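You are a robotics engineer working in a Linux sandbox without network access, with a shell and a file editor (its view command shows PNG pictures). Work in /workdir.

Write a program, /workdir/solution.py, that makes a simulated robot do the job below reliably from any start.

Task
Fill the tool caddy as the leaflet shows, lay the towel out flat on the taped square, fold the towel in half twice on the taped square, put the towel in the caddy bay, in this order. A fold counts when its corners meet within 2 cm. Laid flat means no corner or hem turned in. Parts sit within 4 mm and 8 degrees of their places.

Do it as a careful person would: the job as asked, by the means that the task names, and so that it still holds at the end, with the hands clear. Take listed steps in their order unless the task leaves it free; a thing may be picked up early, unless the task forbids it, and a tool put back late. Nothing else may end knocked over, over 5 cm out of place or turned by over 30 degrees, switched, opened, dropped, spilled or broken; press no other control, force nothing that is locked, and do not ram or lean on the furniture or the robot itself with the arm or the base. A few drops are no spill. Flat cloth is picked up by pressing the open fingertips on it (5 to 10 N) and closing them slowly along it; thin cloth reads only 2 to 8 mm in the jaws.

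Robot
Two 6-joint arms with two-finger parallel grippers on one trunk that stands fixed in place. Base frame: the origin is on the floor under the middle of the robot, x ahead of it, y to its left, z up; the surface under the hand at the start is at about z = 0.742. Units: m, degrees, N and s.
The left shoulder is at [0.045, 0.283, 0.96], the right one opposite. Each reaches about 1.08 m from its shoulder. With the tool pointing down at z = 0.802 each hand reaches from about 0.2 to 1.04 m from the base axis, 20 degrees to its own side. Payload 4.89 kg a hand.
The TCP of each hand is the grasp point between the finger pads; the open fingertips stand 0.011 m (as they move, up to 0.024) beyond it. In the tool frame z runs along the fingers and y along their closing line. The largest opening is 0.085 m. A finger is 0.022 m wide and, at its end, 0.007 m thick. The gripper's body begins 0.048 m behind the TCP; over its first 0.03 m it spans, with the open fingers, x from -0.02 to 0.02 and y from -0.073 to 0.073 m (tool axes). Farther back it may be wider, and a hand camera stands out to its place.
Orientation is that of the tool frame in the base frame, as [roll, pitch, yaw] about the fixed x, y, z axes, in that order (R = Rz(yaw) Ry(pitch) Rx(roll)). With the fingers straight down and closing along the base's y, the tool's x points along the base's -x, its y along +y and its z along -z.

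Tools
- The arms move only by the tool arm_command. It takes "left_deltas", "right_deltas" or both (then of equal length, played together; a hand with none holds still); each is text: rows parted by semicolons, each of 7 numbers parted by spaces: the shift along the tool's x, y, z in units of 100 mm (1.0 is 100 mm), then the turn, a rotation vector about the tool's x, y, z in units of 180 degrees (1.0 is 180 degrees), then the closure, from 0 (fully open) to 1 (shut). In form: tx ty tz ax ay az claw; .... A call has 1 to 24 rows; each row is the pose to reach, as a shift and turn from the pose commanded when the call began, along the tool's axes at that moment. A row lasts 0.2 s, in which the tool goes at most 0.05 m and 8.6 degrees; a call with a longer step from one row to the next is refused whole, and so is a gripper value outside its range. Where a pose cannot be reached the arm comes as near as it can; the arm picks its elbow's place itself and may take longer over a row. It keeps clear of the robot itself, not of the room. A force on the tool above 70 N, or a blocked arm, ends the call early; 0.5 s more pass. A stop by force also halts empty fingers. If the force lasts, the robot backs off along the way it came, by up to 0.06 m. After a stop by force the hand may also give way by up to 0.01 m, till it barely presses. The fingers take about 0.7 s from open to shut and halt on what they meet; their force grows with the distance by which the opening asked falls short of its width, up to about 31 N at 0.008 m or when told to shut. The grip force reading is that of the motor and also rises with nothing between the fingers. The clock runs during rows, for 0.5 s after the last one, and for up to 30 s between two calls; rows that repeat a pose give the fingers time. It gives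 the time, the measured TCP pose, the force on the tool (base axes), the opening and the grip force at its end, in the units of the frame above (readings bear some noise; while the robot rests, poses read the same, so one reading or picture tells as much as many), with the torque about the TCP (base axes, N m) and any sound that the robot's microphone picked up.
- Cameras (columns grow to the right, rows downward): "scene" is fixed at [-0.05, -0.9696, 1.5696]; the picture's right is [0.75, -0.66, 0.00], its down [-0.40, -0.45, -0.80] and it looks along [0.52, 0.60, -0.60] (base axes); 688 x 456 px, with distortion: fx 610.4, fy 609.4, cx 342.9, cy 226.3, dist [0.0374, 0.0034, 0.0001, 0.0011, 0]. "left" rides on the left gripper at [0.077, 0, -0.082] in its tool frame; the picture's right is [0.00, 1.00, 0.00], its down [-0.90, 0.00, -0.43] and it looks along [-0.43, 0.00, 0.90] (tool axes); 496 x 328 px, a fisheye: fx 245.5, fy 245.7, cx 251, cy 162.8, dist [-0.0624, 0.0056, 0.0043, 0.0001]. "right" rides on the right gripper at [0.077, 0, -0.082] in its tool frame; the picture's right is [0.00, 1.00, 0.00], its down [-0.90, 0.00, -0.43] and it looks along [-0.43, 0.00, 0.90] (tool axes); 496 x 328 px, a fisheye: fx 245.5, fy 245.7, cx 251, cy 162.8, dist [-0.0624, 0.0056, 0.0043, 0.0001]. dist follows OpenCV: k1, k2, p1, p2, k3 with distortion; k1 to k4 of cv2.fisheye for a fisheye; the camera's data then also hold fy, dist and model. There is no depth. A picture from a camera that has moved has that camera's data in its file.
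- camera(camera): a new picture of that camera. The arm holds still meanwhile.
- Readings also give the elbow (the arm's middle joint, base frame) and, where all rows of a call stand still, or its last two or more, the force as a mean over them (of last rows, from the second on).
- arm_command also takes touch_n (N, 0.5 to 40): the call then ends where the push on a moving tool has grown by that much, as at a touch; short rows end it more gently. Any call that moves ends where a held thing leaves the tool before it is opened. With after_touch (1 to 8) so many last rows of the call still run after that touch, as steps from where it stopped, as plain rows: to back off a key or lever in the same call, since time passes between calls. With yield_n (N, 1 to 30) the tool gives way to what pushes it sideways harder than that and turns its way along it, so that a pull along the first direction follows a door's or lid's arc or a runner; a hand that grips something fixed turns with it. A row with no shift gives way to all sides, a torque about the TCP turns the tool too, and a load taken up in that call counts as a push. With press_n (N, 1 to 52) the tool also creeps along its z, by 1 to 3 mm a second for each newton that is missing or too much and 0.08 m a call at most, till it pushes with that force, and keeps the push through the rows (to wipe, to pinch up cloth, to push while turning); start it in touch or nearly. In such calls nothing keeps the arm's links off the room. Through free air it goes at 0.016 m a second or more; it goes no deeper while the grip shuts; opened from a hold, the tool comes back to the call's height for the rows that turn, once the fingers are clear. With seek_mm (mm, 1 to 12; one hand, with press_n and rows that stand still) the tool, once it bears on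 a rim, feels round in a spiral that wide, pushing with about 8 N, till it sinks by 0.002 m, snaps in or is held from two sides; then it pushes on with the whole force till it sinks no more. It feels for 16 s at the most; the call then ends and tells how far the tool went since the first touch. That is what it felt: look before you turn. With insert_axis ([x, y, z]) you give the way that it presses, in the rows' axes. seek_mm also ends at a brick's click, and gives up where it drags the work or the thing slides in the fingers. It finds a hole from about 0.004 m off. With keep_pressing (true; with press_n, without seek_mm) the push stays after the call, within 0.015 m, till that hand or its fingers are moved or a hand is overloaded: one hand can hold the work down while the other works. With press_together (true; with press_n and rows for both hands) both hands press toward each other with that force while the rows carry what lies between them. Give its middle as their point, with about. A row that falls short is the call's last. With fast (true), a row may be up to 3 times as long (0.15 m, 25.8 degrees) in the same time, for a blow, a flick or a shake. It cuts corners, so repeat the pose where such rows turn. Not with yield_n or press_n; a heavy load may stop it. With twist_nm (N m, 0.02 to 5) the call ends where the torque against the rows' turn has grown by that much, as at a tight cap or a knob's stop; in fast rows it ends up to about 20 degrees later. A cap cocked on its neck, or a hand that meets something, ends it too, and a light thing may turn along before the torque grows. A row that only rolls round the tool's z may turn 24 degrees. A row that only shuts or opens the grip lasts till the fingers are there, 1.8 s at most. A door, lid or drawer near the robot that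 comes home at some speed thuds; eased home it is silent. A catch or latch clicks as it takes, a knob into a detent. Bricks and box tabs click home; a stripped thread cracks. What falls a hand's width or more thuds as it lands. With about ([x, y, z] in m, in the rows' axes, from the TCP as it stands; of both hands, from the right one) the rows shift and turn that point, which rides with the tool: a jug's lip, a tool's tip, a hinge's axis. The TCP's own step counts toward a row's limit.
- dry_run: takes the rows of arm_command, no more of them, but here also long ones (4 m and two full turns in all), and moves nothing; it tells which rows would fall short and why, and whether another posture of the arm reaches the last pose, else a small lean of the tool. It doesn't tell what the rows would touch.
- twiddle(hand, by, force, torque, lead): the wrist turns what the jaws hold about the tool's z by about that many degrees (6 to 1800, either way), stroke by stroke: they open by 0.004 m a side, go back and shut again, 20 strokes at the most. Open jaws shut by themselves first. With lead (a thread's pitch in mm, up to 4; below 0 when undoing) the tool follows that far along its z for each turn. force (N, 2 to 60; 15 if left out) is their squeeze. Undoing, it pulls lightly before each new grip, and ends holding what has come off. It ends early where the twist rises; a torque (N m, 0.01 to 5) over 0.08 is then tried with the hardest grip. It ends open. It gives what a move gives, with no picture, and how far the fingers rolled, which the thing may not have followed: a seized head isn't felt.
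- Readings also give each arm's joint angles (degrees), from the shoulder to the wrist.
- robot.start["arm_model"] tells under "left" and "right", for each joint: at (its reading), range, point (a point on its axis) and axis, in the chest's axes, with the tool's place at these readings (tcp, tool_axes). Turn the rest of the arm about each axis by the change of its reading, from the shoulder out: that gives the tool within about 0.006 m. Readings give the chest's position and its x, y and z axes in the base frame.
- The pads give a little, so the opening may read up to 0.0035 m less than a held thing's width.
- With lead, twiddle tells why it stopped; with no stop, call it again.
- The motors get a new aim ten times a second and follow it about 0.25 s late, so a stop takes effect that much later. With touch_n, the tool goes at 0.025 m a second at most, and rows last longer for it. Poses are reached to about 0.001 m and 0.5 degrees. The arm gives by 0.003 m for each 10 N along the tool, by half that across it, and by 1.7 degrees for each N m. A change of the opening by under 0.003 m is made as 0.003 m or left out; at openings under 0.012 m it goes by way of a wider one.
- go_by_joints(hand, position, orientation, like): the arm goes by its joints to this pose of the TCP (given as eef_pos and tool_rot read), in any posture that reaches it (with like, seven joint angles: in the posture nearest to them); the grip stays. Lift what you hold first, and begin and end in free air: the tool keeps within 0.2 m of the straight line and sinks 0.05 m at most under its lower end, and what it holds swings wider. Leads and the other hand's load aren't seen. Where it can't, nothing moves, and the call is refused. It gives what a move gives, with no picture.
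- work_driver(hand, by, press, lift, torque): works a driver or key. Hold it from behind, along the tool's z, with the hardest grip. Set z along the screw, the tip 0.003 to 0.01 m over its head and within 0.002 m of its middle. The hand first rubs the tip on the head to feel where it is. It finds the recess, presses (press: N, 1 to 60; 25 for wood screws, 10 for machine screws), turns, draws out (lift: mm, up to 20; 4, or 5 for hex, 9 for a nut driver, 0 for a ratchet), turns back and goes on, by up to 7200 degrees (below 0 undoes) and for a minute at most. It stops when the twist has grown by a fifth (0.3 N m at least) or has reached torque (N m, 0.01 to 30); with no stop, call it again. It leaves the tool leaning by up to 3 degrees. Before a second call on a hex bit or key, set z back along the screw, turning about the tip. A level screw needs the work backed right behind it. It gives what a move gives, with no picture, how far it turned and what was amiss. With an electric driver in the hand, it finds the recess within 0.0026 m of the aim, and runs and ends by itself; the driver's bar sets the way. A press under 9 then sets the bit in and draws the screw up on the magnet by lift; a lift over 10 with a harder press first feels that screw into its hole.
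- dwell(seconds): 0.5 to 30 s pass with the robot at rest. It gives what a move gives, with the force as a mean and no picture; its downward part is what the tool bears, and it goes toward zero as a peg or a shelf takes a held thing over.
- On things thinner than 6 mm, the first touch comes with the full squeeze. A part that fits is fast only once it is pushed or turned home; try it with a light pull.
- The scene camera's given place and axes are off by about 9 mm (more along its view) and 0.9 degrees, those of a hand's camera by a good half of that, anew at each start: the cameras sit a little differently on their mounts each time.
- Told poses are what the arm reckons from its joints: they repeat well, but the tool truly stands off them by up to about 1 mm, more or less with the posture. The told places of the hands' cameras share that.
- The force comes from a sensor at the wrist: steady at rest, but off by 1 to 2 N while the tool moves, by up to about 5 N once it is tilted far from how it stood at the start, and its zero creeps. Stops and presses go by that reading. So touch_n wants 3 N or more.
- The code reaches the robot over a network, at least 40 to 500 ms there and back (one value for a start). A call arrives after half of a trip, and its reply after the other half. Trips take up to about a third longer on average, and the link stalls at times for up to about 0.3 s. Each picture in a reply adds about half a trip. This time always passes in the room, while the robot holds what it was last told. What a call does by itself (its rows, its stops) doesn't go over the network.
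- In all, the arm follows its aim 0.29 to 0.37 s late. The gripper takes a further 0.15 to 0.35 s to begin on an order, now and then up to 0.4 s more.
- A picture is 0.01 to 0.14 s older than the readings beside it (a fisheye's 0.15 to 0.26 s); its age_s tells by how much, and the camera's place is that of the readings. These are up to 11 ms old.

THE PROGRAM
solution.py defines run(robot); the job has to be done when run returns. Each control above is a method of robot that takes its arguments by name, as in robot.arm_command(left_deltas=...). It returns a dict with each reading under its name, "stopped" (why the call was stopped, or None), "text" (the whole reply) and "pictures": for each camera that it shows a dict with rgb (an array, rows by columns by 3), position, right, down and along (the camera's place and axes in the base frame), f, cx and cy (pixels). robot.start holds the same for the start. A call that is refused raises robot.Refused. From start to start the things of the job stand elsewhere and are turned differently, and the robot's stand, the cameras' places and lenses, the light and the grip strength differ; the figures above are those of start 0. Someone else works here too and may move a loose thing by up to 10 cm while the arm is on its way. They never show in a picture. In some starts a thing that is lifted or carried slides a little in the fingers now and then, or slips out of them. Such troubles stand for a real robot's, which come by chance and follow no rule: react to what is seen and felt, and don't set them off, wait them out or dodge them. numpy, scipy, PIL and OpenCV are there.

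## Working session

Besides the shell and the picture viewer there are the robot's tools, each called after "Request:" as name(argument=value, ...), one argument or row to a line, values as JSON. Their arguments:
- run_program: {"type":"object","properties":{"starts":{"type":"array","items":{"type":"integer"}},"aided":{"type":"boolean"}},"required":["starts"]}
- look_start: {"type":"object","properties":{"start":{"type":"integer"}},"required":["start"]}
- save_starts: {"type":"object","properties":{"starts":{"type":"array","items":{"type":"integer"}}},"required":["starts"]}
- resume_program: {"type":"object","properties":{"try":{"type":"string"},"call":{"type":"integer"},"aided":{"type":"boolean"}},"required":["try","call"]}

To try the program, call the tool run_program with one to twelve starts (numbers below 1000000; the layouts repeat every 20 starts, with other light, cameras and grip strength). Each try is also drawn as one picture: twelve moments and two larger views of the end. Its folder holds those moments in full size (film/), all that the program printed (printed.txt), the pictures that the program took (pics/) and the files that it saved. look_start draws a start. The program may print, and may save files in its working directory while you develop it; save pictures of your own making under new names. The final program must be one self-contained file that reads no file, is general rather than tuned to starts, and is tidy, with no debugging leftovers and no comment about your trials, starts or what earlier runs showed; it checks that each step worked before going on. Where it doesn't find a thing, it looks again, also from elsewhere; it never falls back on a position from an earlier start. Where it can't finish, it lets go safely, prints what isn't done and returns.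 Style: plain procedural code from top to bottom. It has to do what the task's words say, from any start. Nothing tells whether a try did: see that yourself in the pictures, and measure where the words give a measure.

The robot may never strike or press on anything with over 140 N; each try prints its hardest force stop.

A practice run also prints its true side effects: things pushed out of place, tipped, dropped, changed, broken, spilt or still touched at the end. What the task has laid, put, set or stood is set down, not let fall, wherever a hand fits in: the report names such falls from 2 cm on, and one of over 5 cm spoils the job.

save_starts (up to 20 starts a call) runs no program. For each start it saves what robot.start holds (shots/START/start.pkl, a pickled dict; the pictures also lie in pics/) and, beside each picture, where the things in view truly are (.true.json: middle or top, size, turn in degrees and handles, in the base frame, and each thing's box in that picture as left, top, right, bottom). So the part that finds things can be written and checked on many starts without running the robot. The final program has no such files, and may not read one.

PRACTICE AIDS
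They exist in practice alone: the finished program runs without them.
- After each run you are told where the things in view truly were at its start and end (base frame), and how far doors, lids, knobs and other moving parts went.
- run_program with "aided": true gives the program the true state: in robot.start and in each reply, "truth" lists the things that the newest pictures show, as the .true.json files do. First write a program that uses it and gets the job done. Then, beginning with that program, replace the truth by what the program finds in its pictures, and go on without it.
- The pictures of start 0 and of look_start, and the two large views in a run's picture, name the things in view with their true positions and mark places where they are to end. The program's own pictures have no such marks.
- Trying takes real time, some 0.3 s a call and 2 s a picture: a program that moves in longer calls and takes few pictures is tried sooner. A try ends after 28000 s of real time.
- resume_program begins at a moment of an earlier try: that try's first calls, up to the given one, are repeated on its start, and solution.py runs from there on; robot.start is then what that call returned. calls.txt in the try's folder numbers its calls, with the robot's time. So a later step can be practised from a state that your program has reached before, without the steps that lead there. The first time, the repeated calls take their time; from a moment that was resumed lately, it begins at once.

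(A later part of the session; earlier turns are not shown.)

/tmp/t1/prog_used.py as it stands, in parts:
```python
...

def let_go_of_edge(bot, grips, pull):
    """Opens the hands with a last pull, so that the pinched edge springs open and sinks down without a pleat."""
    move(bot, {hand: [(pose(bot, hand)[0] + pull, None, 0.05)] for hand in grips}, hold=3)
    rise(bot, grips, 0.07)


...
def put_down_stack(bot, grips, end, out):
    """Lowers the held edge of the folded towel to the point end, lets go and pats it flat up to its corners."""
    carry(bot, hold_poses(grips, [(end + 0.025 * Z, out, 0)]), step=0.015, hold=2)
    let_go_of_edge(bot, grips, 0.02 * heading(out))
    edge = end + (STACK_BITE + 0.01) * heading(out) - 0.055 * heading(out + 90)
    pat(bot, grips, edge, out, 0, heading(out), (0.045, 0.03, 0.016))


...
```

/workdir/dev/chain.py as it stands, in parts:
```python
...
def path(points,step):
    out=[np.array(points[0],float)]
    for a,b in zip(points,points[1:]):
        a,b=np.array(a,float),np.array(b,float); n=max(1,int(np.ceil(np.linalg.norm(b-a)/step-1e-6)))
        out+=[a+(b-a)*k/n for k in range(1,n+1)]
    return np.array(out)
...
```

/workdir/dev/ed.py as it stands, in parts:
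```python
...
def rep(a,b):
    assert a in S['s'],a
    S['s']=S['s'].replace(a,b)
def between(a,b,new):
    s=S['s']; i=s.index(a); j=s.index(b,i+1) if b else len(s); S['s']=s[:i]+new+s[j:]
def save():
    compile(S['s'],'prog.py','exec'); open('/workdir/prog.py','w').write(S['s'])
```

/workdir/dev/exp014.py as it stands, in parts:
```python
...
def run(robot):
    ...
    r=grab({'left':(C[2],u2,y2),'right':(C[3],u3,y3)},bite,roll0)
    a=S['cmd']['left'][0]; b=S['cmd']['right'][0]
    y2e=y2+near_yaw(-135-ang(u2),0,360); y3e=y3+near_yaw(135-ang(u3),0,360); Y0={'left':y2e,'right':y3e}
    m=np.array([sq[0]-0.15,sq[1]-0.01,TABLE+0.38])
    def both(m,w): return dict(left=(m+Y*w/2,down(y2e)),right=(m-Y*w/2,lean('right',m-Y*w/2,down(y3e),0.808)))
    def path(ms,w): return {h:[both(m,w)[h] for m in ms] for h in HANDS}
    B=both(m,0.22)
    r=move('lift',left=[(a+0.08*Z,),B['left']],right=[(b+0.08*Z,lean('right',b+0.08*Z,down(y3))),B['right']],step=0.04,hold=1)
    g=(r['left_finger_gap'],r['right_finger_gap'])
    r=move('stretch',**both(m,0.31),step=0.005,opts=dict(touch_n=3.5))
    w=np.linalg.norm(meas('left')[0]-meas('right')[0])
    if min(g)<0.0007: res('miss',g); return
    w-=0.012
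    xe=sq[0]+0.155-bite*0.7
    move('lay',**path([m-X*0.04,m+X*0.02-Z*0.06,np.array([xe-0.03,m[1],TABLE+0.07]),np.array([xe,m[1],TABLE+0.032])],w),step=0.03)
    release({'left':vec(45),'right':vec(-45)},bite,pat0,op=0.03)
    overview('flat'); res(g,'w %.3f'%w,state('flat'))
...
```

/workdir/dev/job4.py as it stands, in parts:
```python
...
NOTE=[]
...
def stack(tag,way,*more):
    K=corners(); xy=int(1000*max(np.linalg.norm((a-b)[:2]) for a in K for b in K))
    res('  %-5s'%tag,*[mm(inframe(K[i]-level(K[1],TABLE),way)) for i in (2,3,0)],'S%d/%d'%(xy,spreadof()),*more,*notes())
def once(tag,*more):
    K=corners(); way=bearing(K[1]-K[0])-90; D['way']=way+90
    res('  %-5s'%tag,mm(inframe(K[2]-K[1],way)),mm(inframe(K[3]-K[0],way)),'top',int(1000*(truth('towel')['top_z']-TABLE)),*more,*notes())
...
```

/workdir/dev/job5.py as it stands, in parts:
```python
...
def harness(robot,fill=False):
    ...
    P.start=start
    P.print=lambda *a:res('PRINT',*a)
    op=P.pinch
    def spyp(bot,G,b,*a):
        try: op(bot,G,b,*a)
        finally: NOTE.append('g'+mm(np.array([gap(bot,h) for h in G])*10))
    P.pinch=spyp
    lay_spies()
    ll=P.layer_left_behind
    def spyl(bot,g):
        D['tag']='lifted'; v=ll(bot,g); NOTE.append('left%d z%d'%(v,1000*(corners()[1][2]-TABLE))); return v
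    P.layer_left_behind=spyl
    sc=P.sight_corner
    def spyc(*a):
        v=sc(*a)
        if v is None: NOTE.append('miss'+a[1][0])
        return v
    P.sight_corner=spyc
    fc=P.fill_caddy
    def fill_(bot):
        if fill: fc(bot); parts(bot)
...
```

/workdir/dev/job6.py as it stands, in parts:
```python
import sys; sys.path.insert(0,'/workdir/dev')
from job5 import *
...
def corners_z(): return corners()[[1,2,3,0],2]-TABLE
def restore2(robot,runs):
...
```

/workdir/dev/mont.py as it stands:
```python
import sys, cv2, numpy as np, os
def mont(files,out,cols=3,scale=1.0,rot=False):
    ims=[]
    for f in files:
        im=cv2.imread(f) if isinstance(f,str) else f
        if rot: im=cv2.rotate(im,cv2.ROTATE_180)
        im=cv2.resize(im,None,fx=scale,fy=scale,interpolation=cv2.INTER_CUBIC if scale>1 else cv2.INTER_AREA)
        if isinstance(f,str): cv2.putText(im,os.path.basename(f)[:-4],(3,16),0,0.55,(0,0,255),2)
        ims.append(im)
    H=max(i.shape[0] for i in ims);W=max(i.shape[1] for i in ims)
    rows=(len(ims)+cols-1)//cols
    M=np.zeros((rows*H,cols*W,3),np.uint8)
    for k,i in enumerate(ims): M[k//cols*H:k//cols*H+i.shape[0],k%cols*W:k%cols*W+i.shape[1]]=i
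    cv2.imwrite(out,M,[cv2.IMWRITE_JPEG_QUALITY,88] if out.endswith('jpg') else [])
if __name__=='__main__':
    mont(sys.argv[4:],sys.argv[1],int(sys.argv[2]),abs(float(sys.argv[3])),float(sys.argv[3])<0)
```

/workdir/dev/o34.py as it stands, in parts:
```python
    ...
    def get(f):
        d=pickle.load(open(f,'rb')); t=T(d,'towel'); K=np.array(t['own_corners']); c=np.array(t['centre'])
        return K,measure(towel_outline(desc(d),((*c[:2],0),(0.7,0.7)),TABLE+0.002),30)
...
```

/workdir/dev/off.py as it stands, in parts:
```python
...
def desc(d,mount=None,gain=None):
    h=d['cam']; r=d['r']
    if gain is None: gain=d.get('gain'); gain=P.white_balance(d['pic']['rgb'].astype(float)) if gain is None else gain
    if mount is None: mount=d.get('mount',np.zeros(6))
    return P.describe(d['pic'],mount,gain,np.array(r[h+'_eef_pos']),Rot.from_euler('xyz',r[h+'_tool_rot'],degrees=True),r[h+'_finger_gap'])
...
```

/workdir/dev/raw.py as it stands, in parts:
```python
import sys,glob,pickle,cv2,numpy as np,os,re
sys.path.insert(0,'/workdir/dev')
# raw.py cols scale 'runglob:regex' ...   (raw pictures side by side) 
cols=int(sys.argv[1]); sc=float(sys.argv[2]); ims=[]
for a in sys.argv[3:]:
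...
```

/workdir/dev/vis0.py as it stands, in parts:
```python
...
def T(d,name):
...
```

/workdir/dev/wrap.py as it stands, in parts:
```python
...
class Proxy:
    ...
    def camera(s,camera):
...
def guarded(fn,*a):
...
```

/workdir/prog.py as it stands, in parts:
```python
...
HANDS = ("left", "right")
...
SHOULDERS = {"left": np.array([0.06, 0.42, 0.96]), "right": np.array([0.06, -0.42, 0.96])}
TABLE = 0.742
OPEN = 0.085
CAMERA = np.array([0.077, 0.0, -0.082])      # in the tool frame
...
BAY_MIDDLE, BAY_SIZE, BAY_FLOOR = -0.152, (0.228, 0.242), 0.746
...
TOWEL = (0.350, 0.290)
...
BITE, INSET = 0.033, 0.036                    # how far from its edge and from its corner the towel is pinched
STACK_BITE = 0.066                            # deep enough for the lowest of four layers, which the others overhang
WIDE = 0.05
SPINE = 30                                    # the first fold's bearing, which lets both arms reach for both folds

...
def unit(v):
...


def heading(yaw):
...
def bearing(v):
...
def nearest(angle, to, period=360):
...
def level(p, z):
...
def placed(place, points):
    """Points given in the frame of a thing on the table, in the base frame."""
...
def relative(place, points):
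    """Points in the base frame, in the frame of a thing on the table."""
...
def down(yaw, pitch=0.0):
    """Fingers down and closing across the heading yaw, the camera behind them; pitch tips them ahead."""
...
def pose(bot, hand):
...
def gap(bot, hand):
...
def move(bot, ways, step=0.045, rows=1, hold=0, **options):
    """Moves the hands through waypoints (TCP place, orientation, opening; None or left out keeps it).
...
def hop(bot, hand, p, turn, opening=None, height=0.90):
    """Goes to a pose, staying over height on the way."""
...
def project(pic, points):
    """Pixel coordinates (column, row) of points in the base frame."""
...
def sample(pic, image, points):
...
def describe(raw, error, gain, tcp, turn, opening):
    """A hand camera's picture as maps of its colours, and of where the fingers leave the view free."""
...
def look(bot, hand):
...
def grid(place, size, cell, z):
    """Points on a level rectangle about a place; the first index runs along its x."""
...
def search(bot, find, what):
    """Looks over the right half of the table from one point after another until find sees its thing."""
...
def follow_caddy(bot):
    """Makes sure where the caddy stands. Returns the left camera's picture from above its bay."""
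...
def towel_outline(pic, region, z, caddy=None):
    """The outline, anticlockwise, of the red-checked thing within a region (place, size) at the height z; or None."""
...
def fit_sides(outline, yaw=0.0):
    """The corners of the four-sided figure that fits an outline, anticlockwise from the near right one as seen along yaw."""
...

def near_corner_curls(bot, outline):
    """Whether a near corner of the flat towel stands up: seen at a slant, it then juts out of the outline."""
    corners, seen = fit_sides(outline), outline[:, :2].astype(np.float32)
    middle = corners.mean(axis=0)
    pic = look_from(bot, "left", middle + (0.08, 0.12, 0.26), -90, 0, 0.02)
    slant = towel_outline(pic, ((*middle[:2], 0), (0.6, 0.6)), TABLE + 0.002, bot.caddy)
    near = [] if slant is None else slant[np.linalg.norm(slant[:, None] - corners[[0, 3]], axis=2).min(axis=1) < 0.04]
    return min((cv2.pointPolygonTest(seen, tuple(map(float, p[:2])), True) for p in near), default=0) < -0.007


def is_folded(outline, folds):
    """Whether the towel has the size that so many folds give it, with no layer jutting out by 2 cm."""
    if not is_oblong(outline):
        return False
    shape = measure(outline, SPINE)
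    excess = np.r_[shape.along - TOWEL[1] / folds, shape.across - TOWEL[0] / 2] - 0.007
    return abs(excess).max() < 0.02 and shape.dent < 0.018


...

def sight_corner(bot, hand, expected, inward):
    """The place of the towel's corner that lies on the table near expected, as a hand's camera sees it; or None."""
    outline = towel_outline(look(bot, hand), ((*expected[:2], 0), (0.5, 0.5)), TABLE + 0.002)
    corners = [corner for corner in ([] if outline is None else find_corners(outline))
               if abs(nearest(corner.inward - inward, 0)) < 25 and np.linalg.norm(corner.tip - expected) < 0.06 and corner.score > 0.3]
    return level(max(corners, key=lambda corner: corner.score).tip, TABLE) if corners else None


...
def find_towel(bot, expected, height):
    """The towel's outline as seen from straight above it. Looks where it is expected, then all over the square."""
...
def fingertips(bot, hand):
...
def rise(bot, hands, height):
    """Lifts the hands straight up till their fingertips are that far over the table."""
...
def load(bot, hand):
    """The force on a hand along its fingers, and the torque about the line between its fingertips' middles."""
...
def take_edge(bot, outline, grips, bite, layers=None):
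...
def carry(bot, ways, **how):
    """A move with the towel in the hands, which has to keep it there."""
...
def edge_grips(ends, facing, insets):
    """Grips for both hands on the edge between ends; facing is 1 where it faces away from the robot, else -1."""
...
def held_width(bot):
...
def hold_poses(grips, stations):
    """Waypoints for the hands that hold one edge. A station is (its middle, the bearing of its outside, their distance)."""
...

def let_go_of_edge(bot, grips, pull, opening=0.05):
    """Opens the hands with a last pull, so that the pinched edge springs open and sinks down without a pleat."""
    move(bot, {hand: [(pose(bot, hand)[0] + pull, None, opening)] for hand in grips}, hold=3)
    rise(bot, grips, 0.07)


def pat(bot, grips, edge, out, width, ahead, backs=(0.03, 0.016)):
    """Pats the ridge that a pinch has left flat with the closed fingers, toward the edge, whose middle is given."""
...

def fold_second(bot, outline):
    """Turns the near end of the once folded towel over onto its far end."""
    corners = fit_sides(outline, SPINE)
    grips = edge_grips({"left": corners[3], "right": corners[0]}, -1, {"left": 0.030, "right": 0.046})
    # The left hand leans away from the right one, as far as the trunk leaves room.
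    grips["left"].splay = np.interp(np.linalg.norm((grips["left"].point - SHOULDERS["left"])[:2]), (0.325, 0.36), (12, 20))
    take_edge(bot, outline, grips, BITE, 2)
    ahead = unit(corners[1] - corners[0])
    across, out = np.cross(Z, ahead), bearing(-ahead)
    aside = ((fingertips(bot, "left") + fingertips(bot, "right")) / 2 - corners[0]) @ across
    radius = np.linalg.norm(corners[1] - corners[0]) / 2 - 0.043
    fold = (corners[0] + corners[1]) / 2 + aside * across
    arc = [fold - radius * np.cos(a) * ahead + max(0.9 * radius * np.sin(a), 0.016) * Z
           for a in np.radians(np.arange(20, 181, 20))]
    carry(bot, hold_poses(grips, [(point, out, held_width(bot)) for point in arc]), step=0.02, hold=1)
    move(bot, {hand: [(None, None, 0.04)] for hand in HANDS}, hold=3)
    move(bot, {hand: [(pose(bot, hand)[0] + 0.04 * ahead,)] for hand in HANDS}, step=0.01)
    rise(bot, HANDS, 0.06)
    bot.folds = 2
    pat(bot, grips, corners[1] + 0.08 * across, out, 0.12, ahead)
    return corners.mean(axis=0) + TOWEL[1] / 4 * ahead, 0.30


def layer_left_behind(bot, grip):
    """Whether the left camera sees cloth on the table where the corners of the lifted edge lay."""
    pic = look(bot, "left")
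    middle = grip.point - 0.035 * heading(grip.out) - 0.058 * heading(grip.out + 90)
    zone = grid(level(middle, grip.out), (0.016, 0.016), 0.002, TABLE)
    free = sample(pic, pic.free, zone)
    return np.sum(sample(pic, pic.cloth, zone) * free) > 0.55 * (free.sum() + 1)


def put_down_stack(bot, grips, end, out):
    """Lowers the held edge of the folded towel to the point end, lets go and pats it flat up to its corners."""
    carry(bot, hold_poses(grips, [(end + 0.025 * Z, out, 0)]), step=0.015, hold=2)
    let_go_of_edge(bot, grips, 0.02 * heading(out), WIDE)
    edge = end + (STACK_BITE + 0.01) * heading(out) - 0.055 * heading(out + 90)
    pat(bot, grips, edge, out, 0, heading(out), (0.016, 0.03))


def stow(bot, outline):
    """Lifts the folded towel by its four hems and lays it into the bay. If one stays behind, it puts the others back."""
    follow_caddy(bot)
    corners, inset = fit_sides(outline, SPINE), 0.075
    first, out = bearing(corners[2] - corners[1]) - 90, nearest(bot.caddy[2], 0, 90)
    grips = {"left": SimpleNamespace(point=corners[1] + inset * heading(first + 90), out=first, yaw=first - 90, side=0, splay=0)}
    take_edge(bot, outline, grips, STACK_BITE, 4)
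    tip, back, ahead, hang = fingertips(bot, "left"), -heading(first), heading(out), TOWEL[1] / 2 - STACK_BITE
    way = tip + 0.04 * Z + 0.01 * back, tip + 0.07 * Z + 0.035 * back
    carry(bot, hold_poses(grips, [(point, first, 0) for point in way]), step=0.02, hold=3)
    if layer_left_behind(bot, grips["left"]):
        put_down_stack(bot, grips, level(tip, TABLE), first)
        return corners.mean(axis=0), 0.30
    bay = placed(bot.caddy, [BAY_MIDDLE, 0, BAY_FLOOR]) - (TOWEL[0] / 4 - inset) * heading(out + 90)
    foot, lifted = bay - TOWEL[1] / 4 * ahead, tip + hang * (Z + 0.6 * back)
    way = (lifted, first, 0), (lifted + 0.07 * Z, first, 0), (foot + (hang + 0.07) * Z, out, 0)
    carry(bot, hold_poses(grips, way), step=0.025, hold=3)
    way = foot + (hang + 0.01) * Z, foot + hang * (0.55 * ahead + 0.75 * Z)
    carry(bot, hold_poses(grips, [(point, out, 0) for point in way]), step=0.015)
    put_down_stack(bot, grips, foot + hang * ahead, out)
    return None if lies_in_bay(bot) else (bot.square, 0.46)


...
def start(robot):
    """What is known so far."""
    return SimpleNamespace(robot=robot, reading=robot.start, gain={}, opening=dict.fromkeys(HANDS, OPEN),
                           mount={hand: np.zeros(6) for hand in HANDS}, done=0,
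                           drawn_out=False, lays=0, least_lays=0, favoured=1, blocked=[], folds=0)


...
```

```bash
cd /workdir; grep -n "ONCE" -A14 runs/065_start409/log.txt | cut -c1-170; cat dev/ed.py; grep -n "^def once" -A8 dev/*.py; grep -n "^def stack" -A8 dev/*.py; grep -n "^def peek" -A5 dev/*.py;  grep -n "^def restore(" -A22 dev/*.py | cut -c1-200
```

```text
83:##   ONCE  [-4,6,0] [1,9,2] top 8 len [179,178] at [33,-30] ->fold_second g[27,27]
84- 83  143.8  568 hover              l [0.6114,0.1836,0.9954] F[-0.2,-0.6,-0.5] gap 0.0852 g0 | r [0.4008,-0.3696,1.0213] F[0.3,-0.5,-0.3] gap 0.0852 g0  
85- 84  147.9  574 hover              l [0.4257,0.1606,0.8165] F[0.1,1.4,-0.1] gap 0.0488 g0 | r [0.4837,0.0693,0.815] F[0.2,0.0,0.3] gap 0.0491 g0  
86- 85   pic 26 left still_there
87- 86   pic 27 right still_there
88- 87  150.6  587 touch_down         l [0.4254,0.1617,0.7695] F[0.0,0.9,-0.6] gap 0.0488 g0 | r [0.4827,0.0689,0.7667] F[0.0,-0.2,0.2] gap 0.0491 g0  
89- 88  152.3  598 pinch              l [0.4265,0.1604,0.7662] F[-0.7,1.5,5.8] T[-0.13,0.18,-0.09] R[178.0,20.1,121.0] gap 0.0491 g1 | r [0.4829,0.0692,0.7638] F[-1.2,-1.
90- 89  156.1  626 pinch              l [0.4438,0.1708,0.7695] F[1.0,-2.5,6.7] T[-0.1,-0.05,-0.07] R[175.9,20.6,121.0] gap 0.0044 g34 | r [0.5008,0.0805,0.768] F[-0.9,0.3
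91- 91  162.1  674 carry              l [0.644,0.291,0.7813] F[2.1,-2.0,0.8] gap 0.0044 g34 | r [0.6983,0.1993,0.778] F[-1.5,2.3,1.3] gap 0.0024 g8  
92- 92  164.3  684 fold_second        l [0.6439,0.2913,0.781] F[0.9,0.6,-0.6] gap 0.0405 g0 | r [0.6982,0.1985,0.7781] F[0.2,0.1,0.3] gap 0.0405 g0  
93- 93  166.0  692 fold_second        l [0.6781,0.312,0.7811] F[-0.3,1.0,-0.2] gap 0.0405 g0 | r [0.7323,0.2198,0.7781] F[-0.4,-0.6,-0.3] gap 0.0405 g0  
94- 94  167.2  697 fold_second        l [0.6772,0.3128,0.8257] F[0.3,0.9,-0.9] gap 0.0405 g0 | r [0.7326,0.2199,0.8257] F[0.1,-0.2,-0.4] gap 0.0405 g0  
95- 95  168.9  699 pat                l [0.658,0.2935,0.8185] F[0.6,0.9,-0.6] gap 0.0000 g24 | r [0.7235,0.1832,0.8163] F[0.3,-0.1,0.1] gap 0.0000 g25  
96- 96  171.1  707 pat                l [0.6595,0.2948,0.7786] F[0.5,0.7,-0.1] gap 0.0000 g24 | r [0.7258,0.1855,0.7758] F[0.1,-0.3,0.1] gap 0.0000 g25  
97- 97  173.0  721 pat                l [0.664,0.294,0.7722] F[-1.3,0.7,6.6] T[-0.06,0.04,-0.02] R[179.9,19.8,121.3] gap 0.0000 g24 | r [0.7293,0.1873,0.7688] F[-1.3,-1.1
"""tiny editing helpers: from ed import *; rep(a,b); between(a,b,new); save()"""
S={'s':open('/workdir/prog.py').read()}
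def rep(a,b):
    assert a in S['s'],a
    S['s']=S['s'].replace(a,b)
def between(a,b,new):
    s=S['s']; i=s.index(a); j=s.index(b,i+1) if b else len(s); S['s']=s[:i]+new+s[j:]
def save():
    compile(S['s'],'prog.py','exec'); open('/workdir/prog.py','w').write(S['s'])
dev/job4.py:8:def once(tag,*more):
dev/job4.py-9-    K=corners(); way=bearing(K[1]-K[0])-90; D['way']=way+90
dev/job4.py-10-    res('  %-5s'%tag,mm(inframe(K[2]-K[1],way)),mm(inframe(K[3]-K[0],way)),'top',int(1000*(truth('towel')['top_z']-TABLE)),*more,*notes())
dev/job4.py-11-def spies(pre=True):
dev/job4.py-12-    op=P.pinch
dev/job4.py-13-    def spyp(bot,G,b,*a): op(bot,G,b,*a); NOTE.append('g'+mm(np.array([gap(bot,h) for h in G])*10))
dev/job4.py-14-    P.pinch=spyp
dev/job4.py-15-    lf=P.lies_flat
dev/job4.py-16-    def spyl(bot,o):
dev/job2.py:22:def stack(tag,way,*more):
dev/job2.py-23-    K=corners(); res('  %-5s'%tag,*[mm(inframe(K[i]-level(K[1],TABLE),way)) for i in (2,3,0)],'S',spreadof(),*more,*notes())
dev/job2.py-24-def prepare(bot):
dev/job2.py-25-    hop(bot,'left',np.array([0.45,0.45,1.05]),down(0)); calibrate_right(bot)
dev/job2.py-26-    hop(bot,'right',np.array([0.40,-0.40,1.05]),down(45)); calibrate_left(bot)
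dev/job2.py-27-def first(bot,o):
dev/job2.py-28-    fold_first(bot,o); c=folding_spot(bot)
dev/job2.py-29-    o=seen(bot,'once',c,0.35); K=corners(); res('  ONCE',mm(inframe(K[2]-K[1],-60)),mm(inframe(K[3]-K[0],-60)),'slid',mm((K-D['K'])[[1,0]]@heading(-60)),'at',mm(inframe((K[0]+K[1])/2-c,-60)[:2]-[0.0875,0]),*notes())
dev/job2.py-30-    return o if max(np.linalg.norm(K[1]-K[2]),np.linalg.norm(K[0]-K[3]))<0.03 else None
--
dev/job3.py:27:def stack(tag,way,*more):
dev/job3.py-28-    K=corners(); xy=int(1000*max(np.linalg.norm((a-b)[:2]) for a in K for b in K))
dev/job3.py-29-    res('  %-5s'%tag,*[mm(inframe(K[i]-level(K[1],TABLE),way)) for i in (2,3,0)],'S%d/%d'%(xy,spreadof()),*more,*notes())
dev/job3.py-30-def second(bot,o):
dev/job3.py-31-    fold_second(bot,o); o=seen(bot,'twice',folding_spot(bot)+0.07*heading(30),0.3)
dev/job3.py-32-    stack('TWICE',D['way'],'slid',mm(inframe((D['K']-D['K1'])[1],D['way'])[:2]),mm(inframe((corners()-D['K'])[1],D['way'])[:2]))
dev/job3.py-33-    return o if spreadof()<45 else None
dev/job3.py-34-def third(bot,o):
dev/job3.py-35-    stow(bot,o); park_right(bot); bay=placed(bot.caddy,[BAY_MIDDLE,0,TABLE]); D['tag']='bay'; look_from(bot,'left',bay+0.3*Z,0,-12,OPEN)
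--
dev/job4.py:5:def stack(tag,way,*more):
dev/job4.py-6-    K=corners(); xy=int(1000*max(np.linalg.norm((a-b)[:2]) for a in K for b in K))
dev/job4.py-7-    res('  %-5s'%tag,*[mm(inframe(K[i]-level(K[1],TABLE),way)) for i in (2,3,0)],'S%d/%d'%(xy,spreadof()),*more,*notes())
dev/job4.py-8-def once(tag,*more):
dev/job4.py-9-    K=corners(); way=bearing(K[1]-K[0])-90; D['way']=way+90
dev/job4.py-10-    res('  %-5s'%tag,mm(inframe(K[2]-K[1],way)),mm(inframe(K[3]-K[0],way)),'top',int(1000*(truth('towel')['top_z']-TABLE)),*more,*notes())
dev/job4.py-11-def spies(pre=True):
dev/job4.py-12-    op=P.pinch
dev/job4.py-13-    def spyp(bot,G,b,*a): op(bot,G,b,*a); NOTE.append('g'+mm(np.array([gap(bot,h) for h in G])*10))
dev/t2.py:13:def peek(bot,tag='peek'): D['tag']=tag; look(bot,'left')
dev/t2.py-14-def tcaddy():
dev/t2.py-15-    t=truth('tool caddy'); a=t['yaw']+90; return np.r_[(np.array(t['centre'])+0.115*heading(a))[:2],a]
dev/t2.py-16-def seen(bot,tag,c,h): D['tag']=tag; return P.find_towel(bot,c,h)
dev/t2.py-17-def spy_pinch():
dev/t2.py-18-    """logs how far the corners moved in each pinch"""
--
dev/tw.py:116:def peek(bot,tag='peek'): D['tag']=tag; look(bot,'left')
dev/tw.py-117-def quad(bot,pic,z=0.002,caddy=None,region=None):
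dev/tw.py-118-    o=towel_outline(pic,region or ((*bot.square[:2],0),(0.48,0.48)),TABLE+z,caddy); K=fit_sides(o); return K
dev/tw.py-119-def tcaddy():
dev/tw.py-120-    t=truth('tool caddy'); a=t['yaw']+90; return np.r_[(np.array(t['centre'])+0.115*heading(a))[:2],a]
dev/tw.py-121-def lay2(bot,A,uA,B,uB,mid,bite=0.037,roll=0):
dev/fu.py:35:def restore(robot,tag,runs):
dev/fu.py-36-    """find the try this was resumed from by the clock"""
dev/fu.py-37-    for f in sorted(glob.glob('/workdir/runs/%s/p*_left_%s.pkl'%(runs,tag))):
dev/fu.py-38-        d=pickle.load(open(f,'rb'))
dev/fu.py-39-        if np.allclose(d['r']['left_eef_pos'],robot.start.get('left_eef_pos',[9,9,9]),atol=3e-4) or ('left' in robot.start.get('pictures',{}) and np.allclose(d['pic']['position'],robot.st
dev/fu.py-40-    else: raise Exception('no source')
dev/fu.py-41-    bot=begin(robot); bot.reading={**d['r'],**{k:v for k,v in robot.start.items() if k.startswith(('left_','right_'))}}
dev/fu.py-42-    bot.mount['left']=d['mount']; bot.gain['left']=d['gain']
dev/fu.py-43-    for t in d['truth']: D['truth'].setdefault(t['name'],t)
dev/fu.py-44-    for g in sorted(glob.glob(os.path.dirname(f)+'/p*.pkl'))[:4]:
dev/fu.py-45-        for t in pickle.load(open(g,'rb'))['truth']: D['truth'].setdefault(t['name'],t)
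dev/fu.py-46-    t=truth('taped square'); bot.square=np.r_[(t.get('top') or t['centre'])[:2],0.0]; bot.caddy=tcaddy()
dev/fu.py-47-    for h in HANDS: bot.opening[h]=0.0 if gap(bot,h)<0.009 else min(OPEN,gap(bot,h))
dev/fu.py-48-    bot.source=f.split('/')[-2]; return bot
dev/fu.py-49-def scoop(bot,G,bite,roll=3):
dev/fu.py-50-    """edge pinch with the outer finger lower"""
dev/fu.py-51-    P.hover(bot,G,bite); ways={}
dev/fu.py-52-    for h,g in G.items():
dev/fu.py-53-        point,op=pinch_spot(g,bite); R=Rotation.from_rotvec(roll*heading(g.out+90),degrees=True)
dev/fu.py-54-        ways[h]=[]
dev/fu.py-55-        for z in (0.03,0.012,0.006,0.004):
dev/fu.py-56-            p,t,o=tips(h,point+z*Z,g.yaw,op,True,g.splay); ways[h].append((p,R*t,o))
dev/fu.py-57-    move(bot,ways,hold=3); move(bot,{h:[()] for h in G},rows=4,press_n=PRESS)
```

```bash
cd /workdir; for d in runs/0{52,59,65}_start*; do python3 - $d <<'E'
import sys,re
L=open(sys.argv[1]+'/log.txt').read().split('\n'); out=[]
for i,l in enumerate(L):
    if ' pinch ' in l and 'press_n' in l and re.search(r'gap 0.0[01]',l):
        g=re.findall(r'gap ([\d.]+) g(\d+)',l); n=re.findall(r'gap ([\d.]+) g(\d+)',L[i+1])
        out.append(' '.join('%d/%s>%s'%(1e4*float(b[0]),a[1],b[1]) for a,b in zip(g,n)))
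print(sys.argv[1][5:].replace('_start',' '),' | '.join(out))
E
done | cut -c1-170
```

```text
052 416 23/16>15 28/7>7 | 23/12>13 28/4>5 | 47/21>21 68/19>19 | 47/34>35
052 419 28/8>8 23/4>25 | 28/4>3 28/7>7 | 55/17>16 64/20>18 | 99/24>23 | 55/19>18
052 460 23/16>16 28/17>17 | 23/20>19 23/7>44 | 41/45>44 52/29>28 | 41/22>12
052 463 27/5>2 27/9>10 | 27/6>6 27/6>4 | 51/18>19 37/7>7 | 47/19>18
052 480 19/35>35 28/16>17 | 23/13>14 23/35>35 | 23/34>35 23/11>11 | 36/35>35 60/22>21 | 53/33>25 | 65/21>20
052 526 23/12>12 23/14>13 | 28/7>7 23/33>32 | 23/11>11 28/8>6 | 52/22>21 20/4>33 | 65/30>26
052 527 28/7>6 28/5>4 | 28/7>6 28/6>4 | 28/6>4 28/6>6 | 63/8>8 32/21>21 | 49/10>21 | 59/9>6
052 542 23/11>10 23/3>30 | 27/8>8 23/30>30 | 52/18>18 47/20>20 | 84/30>28 | 60/23>22
052 546 28/11>11 23/6>32 | 23/13>13 21/4>32 | 47/32>32 28/32>32 | 73/21>19
052 547 28/6>4 25/6>38 | 25/11>11 25/14>14 | 44/37>37 65/14>14 | 61/17>15
052 562 27/6>5 23/31>31 | 27/5>4 23/13>12 | 47/31>31 80/22>21 | 47/12>31
052 582 28/6>5 23/7>44 | 23/44>44 23/20>19 | 16/44>44 20/44>44 | 44/44>44 28/18>16 | 40/44>44 | 47/44>43
059 401 23/15>15 23/14>14 | 23/11>10 23/7>7 | 51/20>20 59/25>25 | 84/17>17
059 404 20/43>43 28/13>13 | 25/10>11 25/13>13 | 45/43>43 56/32>32 | 104/43>43
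059 408 28/5>4 28/11>10 | 28/8>8 28/8>8 | 47/16>25 68/13>12 | 47/8>25
059 410 26/4>3 33/4>2 | 26/7>5 26/7>6 | 50/22>22 59/16>15 | 53/15>14
059 412 27/8>8 23/15>15 | 23/14>13 23/10>9 | 32/11>11 23/10>10 | 23/10>10 27/8>8 | 71/39>38 56/27>26 | 71/23>22 | 68/43>26 | 53/41>43
059 413 28/10>10 28/8>8 | 28/3>4 28/6>5 | 36/28>28 36/5>5 | 67/26>24
059 415 23/14>14 23/18>18 | 23/14>13 23/40>40 | 43/39>40 65/26>25 | 47/40>40
059 417 25/4>20 28/8>9 | 28/8>8 20/20>21 | 45/21>21 87/21>21 | 64/20>18
059 422 23/12>13 27/10>9 | 23/14>14 23/13>13 | 27/5>6 23/35>35 | 23/11>11 27/12>12 | 51/23>22 60/18>18 | 51/19>35
059 423 27/9>9 23/12>12 | 27/6>6 23/27>27 | 49/27>27 68/16>15 | 49/12>7
059 482 28/7>7 28/8>8 | 25/16>16 20/12>11 | 25/19>19 25/13>12 | 25/12>10 25/19>19 | 25/15>15 28/16>16 | 28/12>12 28/8>8 | 25/10>10 28/9>8 | 20/10>9 31/17>17 | 11/8>7 31/4
059 483 23/11>11 28/12>11 | 23/16>15 23/11>11 | 40/40>40 47/40>40 | 40/40>39
065 405 23/5>40 23/41>41 | 23/18>18 23/14>13 | 76/39>38 61/25>23 | 49/38>41
065 409 23/5>34 27/8>7 | 27/7>6 23/11>10 | 44/34>34 23/9>8 | 65/30>26
065 411 25/17>17 25/44>44 | 25/19>19 25/17>17 | 45/44>44 47/44>44 | 101/44>44
065 414 25/4>30 25/30>29 | 25/4>30 28/4>3 | 109/23>24 59/20>20 | 95/29>27
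065 418 28/9>9 28/8>8 | 21/8>44 25/17>17 | 76/33>33 61/23>22 | 87/44>44
065 421 23/13>12 23/18>18 | 23/17>17 28/7>5 | 79/39>39 56/28>26 | 89/41>39
065 424 28/3>2 28/7>5 | 28/7>7 28/10>9 | 56/17>17 60/20>20 | 52/11>25
065 430 23/16>16 23/7>36 | 23/13>13 23/15>14 | 44/36>35 65/25>24 | 109/36>36
065 432 28/8>7 23/15>15 | 23/13>14 23/13>13 | 28/9>9 23/14>13 | 23/13>13 23/12>12 | 43/33>33 31/10>9 | 95/33>32
065 502 23/2>21 28/5>4 | 23/10>9 23/22>21 | 28/21>21 28/7>7 | 23/10>9 95/20>21 | 23/10>9 88/20>21 | 44/13>21 44/20>21 | 127/21>21
065 503 28/8>7 28/12>12 | 23/10>10 23/11>11 | 60/13>12 68/15>15 | 124/25>25
065 522 28/6>6 28/7>7 | 25/23>23 36/3>3 | 28/4>4 28/6>7 | 28/3>2 25/9>7 | 28/9>10 25/11>10 | 25/9>8 25/7>8 | 56/15>16 28/22>23 | 56/17>17
```

```bash
cd /workdir; cat >> dev/job6.py <<'E'
def put_back_test(bot):
    d=pickle.load(open(sorted(glob.glob('/workdir/runs/%s/p*once*.pkl'%bot.source))[-1],'rb'))
    pic=describe(d['pic'],d['mount'],d['gain'],np.array(d['r']['left_eef_pos']),Rotation.from_euler('xyz',d['r']['left_tool_rot'],degrees=True),d['r']['left_finger_gap'])
    outline=towel_outline(pic,((*pic.position[:2],0),(0.7,0.7)),TABLE+0.002,bot.caddy)
    corners=fit_sides(outline,SPINE); pickle.dump(corners,open('corners.pkl','wb'))
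    grips=edge_grips({"left":corners[3],"right":corners[0]},-1,{"left":0.030,"right":0.046})
    grips["left"].splay=np.interp(np.linalg.norm((grips["left"].point-SHOULDERS["left"])[:2]),(0.325,0.36),(12,20))
    ahead=unit(corners[1]-corners[0]); across,out=np.cross(Z,ahead),bearing(-ahead); width=held_width(bot)
    held=level((fingertips(bot,"left")+fingertips(bot,"right"))/2,TABLE); aside=(held-corners[0])@across
    radius=np.linalg.norm(corners[1]-corners[0])/2-0.043; fold=(corners[0]+corners[1])/2+aside*across
    arc=[fold-radius*np.cos(a)*ahead+max(0.9*radius*np.sin(a),0.016)*Z for a in np.radians(np.arange(20,181,20))]
    for p in arc[:3]:
        move(bot,hold_poses(grips,[(p,out,width)]),step=0.02,hold=3); D['tag']='arc'; look(bot,'right'); print('arc',mm(corners_z()))
    move(bot,hold_poses(grips,[(p,out,width) for p in (arc[1],arc[0],held+0.025*Z)]),step=0.015,hold=2)
    let_go_of_edge(bot,grips,-0.02*ahead)
    pat(bot,grips,corners[0]+0.0875*across,out,0.125,-ahead)
    bot.folds=1; D['tag']='once'; o=find_towel(bot,corners.mean(axis=0),0.35); once('BACK',P.is_folded(o,1))
    P.BITE=0.038; fold_second(bot,o); print(gap(bot,'left'),NOTE)
    D['tag']='twice'; o=find_towel(bot,corners.mean(axis=0)+0.07*ahead,0.3); stack('TWICE',D['way'],P.is_folded(o,2))
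E
cat > solution.py <<'E'
import sys; sys.path.insert(0,'/workdir/dev')
from job6 import *
def go(robot):
    bot=restore2(robot,'065*'); print(bot.source)
    op=P.pinch
    def spyp(bot,G,b,*a): op(bot,G,b,*a); NOTE.append('g'+mm(np.array([gap(bot,h) for h in G])*10))
    P.pinch=spyp
    put_back_test(bot)
def run(robot): guarded(go,Proxy(robot))
E
python3 -c "
import sys; sys.path.insert(0,'dev'); import job6; print(job6.describe, job6.once)"; sed -n 89,91p runs/065_start409/calls.txt
```

```text
<function describe at 0x7f34f86037e0> <function once at 0x7f34f86105e0>
89 156.1 s arm_command
90 157.8 s dwell
91 162.1 s arm_command
```

Request:
resume_program(
  try="065_start409",
  call=90,
  aided=true,
)

```text
start 409: the program ran to its end; ended at 241 s after 44 calls; force stops 0; side effects: none; picture: runs/070_start409/film.png
truly, at the start (base frame, m): tool caddy middle [0.519, -0.186, 0.756], turned -90.0 degrees; agate mortar middle [0.377, -0.375, 0.761], turned -90.0 degrees; brass sieve middle [0.45, -0.375, 0.76], turned -90.0 degrees; agate pestle middle [0.508, -0.375, 0.783], turned -90.0 degrees; powder brush middle [0.559, -0.375, 0.797], turned -90.0 degrees; micro spatula middle [0.61, -0.375, 0.802], turned -90.0 degrees; towel middle [0.508, 0.109, 0.759], its own corners [[0.457, 0.019, 0.743], [0.424, 0.132, 0.746], [0.51, 0.277, 0.743], [0.615, 0.04, 0.743]], 35% lying open; taped square top [0.55, 0.21, 0.742], turned -90.0 degrees; caddy bay top [0.482, -0.186, 0.746], turned -90.0 degrees; grinding kit leaflet middle [0.831, -0.22, 0.875], turned -77.0 degrees; white drying tray middle [0.49, -0.375, 0.754], turned -90.0 degrees
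truly, at the end (base frame, m): tool caddy middle [0.519, -0.186, 0.756], turned -90.0 degrees; agate mortar middle [0.377, -0.375, 0.761], turned -90.0 degrees; brass sieve middle [0.45, -0.375, 0.76], turned -90.0 degrees; agate pestle middle [0.508, -0.375, 0.783], turned -90.0 degrees; powder brush middle [0.559, -0.375, 0.797], turned -90.0 degrees; micro spatula middle [0.61, -0.375, 0.802], turned -90.0 degrees; towel middle [0.644, 0.213, 0.746], its own corners [[0.746, 0.182, 0.756], [0.74, 0.176, 0.743], [0.744, 0.18, 0.744], [0.753, 0.178, 0.75]], 27% lying open; taped square top [0.55, 0.21, 0.742], turned -90.0 degrees; caddy bay top [0.482, -0.186, 0.746], turned -90.0 degrees; white drying tray middle [0.49, -0.375, 0.754], turned -90.0 degrees
065_start409
arc [1,1,35,2]
arc [1,1,70,1]
arc [1,1,93,1]
0.0 ['g[48,41]']
```

```bash
cd /workdir; cat runs/070*/res.txt; cd dev; python3 raw.py 3 0.9 '070*:arc|once|twice'
```

```text
  BACK  [-4,7,0] [3,4,2] top 10 True
  TWICE [5,1,2] [12,-5,8] [8,2,14] S13/15 True g[48,41]
```

View /workdir/v/a.png

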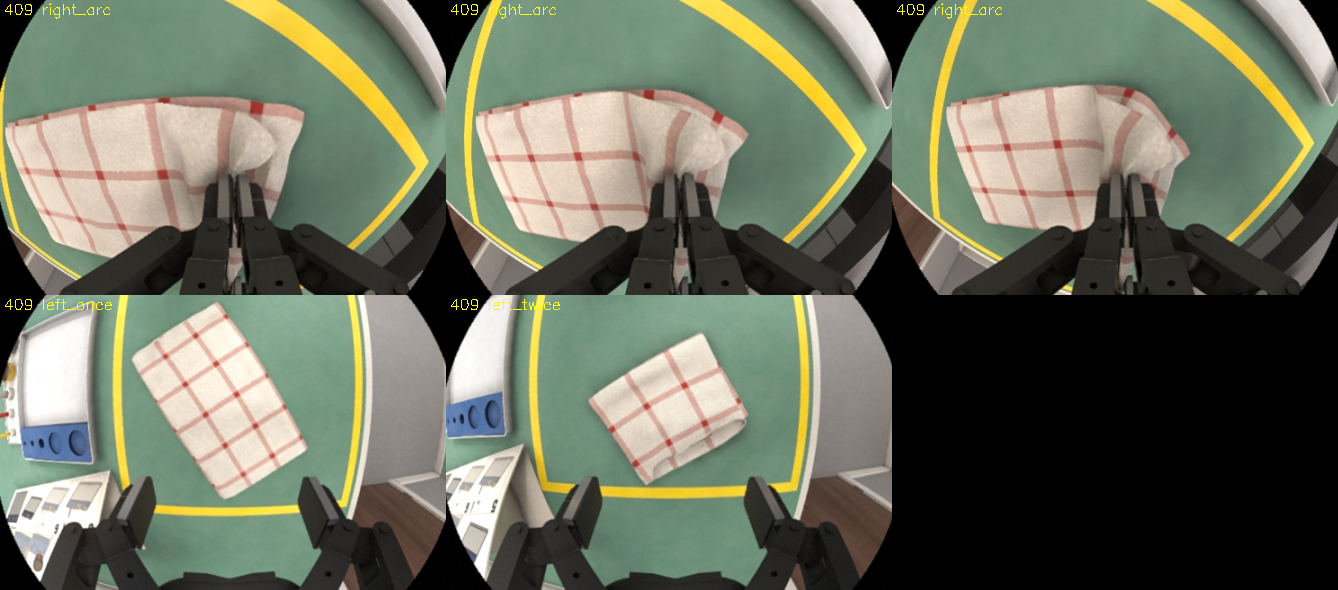

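```bash
cd /workdir/dev; cat > o35.py <<'E'
from off import *
from prog import *
ims=[]
for dd in sorted(sum((glob.glob('/workdir/runs/'+a) for a in sys.argv[2:]),[])):
  fs=sorted(glob.glob(dd+'/p*.pkl'))
  for i,f in enumerate(fs):
    if 'right_arc' not in f: continue
    if glob.glob(dd+'/corners.pkl'): q=pickle.load(open(dd+'/corners.pkl','rb'))
    else:
        d=pickle.load(open([g for g in fs[:i] if 'once' in g][-1],'rb')); q=fit_sides(towel_outline(desc(d),((*T(d,'towel')['centre'][:2],0),(0.7,0.7)),TABLE+0.002),SPINE)
    d=pickle.load(open(f,'rb')); p=desc(d); a=bearing(q[1]-q[0]); K=np.array(T(d,'towel')['own_corners'])
    g=grid((*(q[0]+0.03*heading(a)+0.03*heading(a+90))[:2],a),(0.12,0.12),0.0006,TABLE)
    im=np.stack([sample(p,p.rgb[...,k],g) for k in (2,1,0)],-1); im=(im*220).clip(0,255).astype(np.uint8).copy()
    cv2.line(im,(50,50),(200,50),(255,0,0)); cv2.line(im,(50,50),(50,200),(255,0,0)); cv2.putText(im,dd[-3:],(3,14),0,0.45,(0,255,255),1); ims.append(im)
    print(dd[-3:],np.round(1000*relative((*q[0][:2],a),K)[np.argsort(np.linalg.norm(K-q[0],axis=1))[:2]]-[0,0,742]).tolist(),d['r']['right_finger_gap'])
mont(ims,'/workdir/v/a.png',int(sys.argv[1]),1)
E
python3 o35.py 3 '070*'
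```

```text
409 [[1.0, 9.0, 2.0], [26.0, 18.0, 35.0]] 0.0024
409 [[8.0, 37.0, 1.0], [44.0, 21.0, 70.0]] 0.0024
409 [[28.0, 68.0, 1.0], [72.0, 22.0, 93.0]] 0.0024
```

View /workdir/v/a.png

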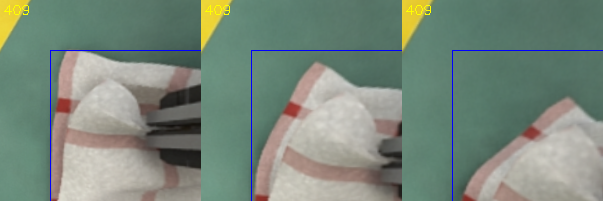

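```bash
cd /workdir/dev; cat > e1.py <<'E'
from ed import *
rep('''STACK_BITE = 0.066                            # deep enough for the lowest of four layers, which the others overhang
WIDE = 0.05
''','''STACK_BITE = 0.062                            # deep enough for the lowest of four layers, too short for it to pleat
DEEPER = 0.005                                # what is added to a bite after it has missed a layer
''')
between('def near_corner_curls','def is_folded','''def near_corner_curls(bot, outline):
    """Whether a near corner of the flat towel stands up: seen at a low slant, it then juts out beyond its hem."""
    corners, turn = fit_sides(outline), Rotation.from_euler("y", 25, degrees=True) * down(-90)
    middle = corners.mean(axis=0)
    hop(bot, "left", middle + (0.10, 0.12, 0.13) - turn.apply(CAMERA), turn, 0.02)
    slant = towel_outline(look(bot, "left"), ((*middle[:2], 0), (0.6, 0.6)), TABLE + 0.002, bot.caddy)
    for corner, other in () if slant is None else permutations(corners[[0, 3]]):
        own = relative((*corner[:2], nearest(bearing(other - corner) + 90, 0, 180)), slant)
        inward, aside = own[own[:, 0] < 0.03, 0], abs(own[own[:, 0] < 0.03, 1])
        tip, hem = inward[aside < 0.04], inward[abs(aside - 0.08) < 0.03]
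        if len(tip) and len(hem) and np.median(hem) - tip.min() > 0.007:
            return True
    return False


''')
rep('''def sight_corner(''','''def cloth_share(bot, hand, middle, yaw, size):
    """How much of a patch of the table shows cloth to a hand's camera."""
    pic, patch = look(bot, hand), grid(level(middle, yaw), size, 0.002, TABLE)
    free = sample(pic, pic.free, patch)
    return np.sum(sample(pic, pic.cloth, patch) * free) / (free.sum() + 1)


def sight_corner(''')
rep('''def let_go_of_edge(bot, grips, pull, opening=0.05):''','''def let_go_of_edge(bot, grips, pull):''')
rep('''(pose(bot, hand)[0] + pull, None, opening)]''','''(pose(bot, hand)[0] + pull, None, 0.05)]''')
between('def fold_second','def put_down_stack','''def fold_second(bot, outline):
    """Turns the near end of the once folded towel over onto its far end. If a layer stays behind, it puts the other back."""
    corners, bite = fit_sides(outline, SPINE), BITE + DEEPER * bot.misses
    grips = edge_grips({"left": corners[3], "right": corners[0]}, -1, {"left": 0.030, "right": 0.046})
    # The left hand leans away from the right one, as far as the trunk leaves room.
    grips["left"].splay = np.interp(np.linalg.norm((grips["left"].point - SHOULDERS["left"])[:2]), (0.325, 0.36), (12, 20))
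    take_edge(bot, outline, grips, bite, 2)
    ahead, width = unit(corners[1] - corners[0]), held_width(bot)
    across, out = np.cross(Z, ahead), bearing(-ahead)
    held = level((fingertips(bot, "left") + fingertips(bot, "right")) / 2, TABLE)
    radius = np.linalg.norm(corners[1] - corners[0]) / 2 - 0.010 - (BITE + bite) / 2
    fold = (corners[0] + corners[1]) / 2 + (held - corners[0]) @ across * across
    arc = [(fold - radius * np.cos(a) * ahead + max(0.9 * radius * np.sin(a), 0.016) * Z, out, width)
           for a in np.radians(np.arange(20, 181, 20))]
    if gap(bot, "right") < DOUBT and bot.misses < 2:
        carry(bot, hold_poses(grips, arc[:2]), step=0.02, hold=3)
        if cloth_share(bot, "right", corners[0] + 0.012 * ahead + 0.042 * across, out, (0.010, 0.03)) > 0.25:
            carry(bot, hold_poses(grips, [arc[0], (held + 0.025 * Z, out, width)]), step=0.015, hold=2)
            let_go_of_edge(bot, grips, -0.02 * ahead)
            pat(bot, grips, corners[0] + TOWEL[0] / 4 * across, out, 0.125, -ahead)
            bot.misses += 1
            return corners.mean(axis=0), 0.35
        arc = arc[2:]
    carry(bot, hold_poses(grips, arc), step=0.02, hold=1)
    move(bot, {hand: [(None, None, 0.04)] for hand in HANDS}, hold=3)
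    move(bot, {hand: [(pose(bot, hand)[0] + 0.04 * ahead,)] for hand in HANDS}, step=0.01)
    rise(bot, HANDS, 0.06)
    bot.folds, bot.misses = 2, 0
    pat(bot, grips, corners[1] + 0.08 * across, out, 0.12, ahead)
    return corners.mean(axis=0) + TOWEL[1] / 4 * ahead, 0.30


''')
rep('let_go_of_edge(bot, grips, 0.02 * heading(out), WIDE)','let_go_of_edge(bot, grips, 0.02 * heading(out))')
between('def stow','    bay = placed(bot.caddy, [BAY_MIDDLE, 0, BAY_FLOOR])','''def stow(bot, outline):
    """Lifts the folded towel by its four hems and lays it into the bay. If one stays behind, it puts the others back."""
    follow_caddy(bot)
    corners, inset, bite = fit_sides(outline, SPINE), 0.075, min(STACK_BITE + DEEPER * bot.misses, OPEN - 0.016)
    first, out = bearing(corners[2] - corners[1]) - 90, nearest(bot.caddy[2], 0, 90)
    point = corners[1] + inset * heading(first + 90)
    grips = {"left": SimpleNamespace(point=point, out=first, yaw=first - 90, side=0, splay=0)}
    take_edge(bot, outline, grips, bite, 4)
    tip, back, ahead, hang = fingertips(bot, "left"), -heading(first), heading(out), TOWEL[1] / 2 - bite
    way = tip + 0.04 * Z + 0.01 * back, tip + 0.07 * Z + 0.035 * back
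    carry(bot, hold_poses(grips, [(point, first, 0) for point in way]), step=0.02, hold=3)
    if cloth_share(bot, "left", corners[1] + 0.035 * back + 0.017 * heading(first + 90), first, (0.016, 0.016)) > 0.55:
        put_down_stack(bot, grips, level(tip, TABLE), first)
        bot.misses += 1
        return corners.mean(axis=0), 0.30
''')
rep('blocked=[], folds=0)','blocked=[], folds=0, misses=0)')
rep('SPINE = 30 ','DOUBT = 0.004\nSPINE = 30 ')
save()
E
python3 e1.py; python3 - <<'E'
s=open('/workdir/dev/job5.py').read()
a=s.index("    ll=P.layer_left_behind"); b=s.index("    sc=P.sight_corner")
s=s[:a]+'''    ll=P.cloth_share
    def spyl(bot,h,*a):
        D['tag']='lifted' if h=='left' else 'arc'; v=ll(bot,h,*a); NOTE.append('share%.2f z%s'%(v,mm(np.sort(corners()[:,2]-TABLE)[0 if h=='left' else 2:][:1]))); return v
    P.cloth_share=spyl
'''+s[b:]
open('/workdir/dev/job5.py','w').write(s)
E
cd /workdir; cat > solution.py <<'E'
import sys; sys.path.insert(0,'/workdir/dev')
from job5 import *
def run(robot):
    P.DOUBT=0.02
    harness(robot,fill=False)
E
python3 - <<'E'
import sys; sys.path.insert(0,'/workdir/dev')
from off import *
from prog import *
d=pickle.load(open('/workdir/runs/065_start502/p020_left_slant.pkl','rb')); p=desc(d)
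turn=Rotation.from_euler("y",25,degrees=True)*down(-90); old=Rot.from_euler('xyz',d['r']['left_tool_rot'],degrees=True)
p.axes=(turn*old.inv()).apply(p.axes); p.position=np.array([0.10,0.12,0.13])
for y in (-0.165,-0.145,-0.1,-0.06,0.06,0.1,0.145,0.16):
    q=np.array([[-0.175,y,0],[-0.2,y,0],[-0.15,y,0]]); print(y,project(p,q)[0].round(),sample(p,p.free,q))
E
```

```text
-0.165 [130. 258.] [0. 0. 0.]
-0.145 [126. 249.] [0. 1. 0.]
-0.1 [117. 228.] [1. 1. 1.]
-0.06 [109. 205.] [1. 1. 1.]
0.06 [ 88. 122.] [1. 1. 1.]
0.1 [84. 89.] [1. 1. 1.]
0.145 [82. 53.] [1. 1. 1.]
0.16 [82. 40.] [1. 1. 1.]
```

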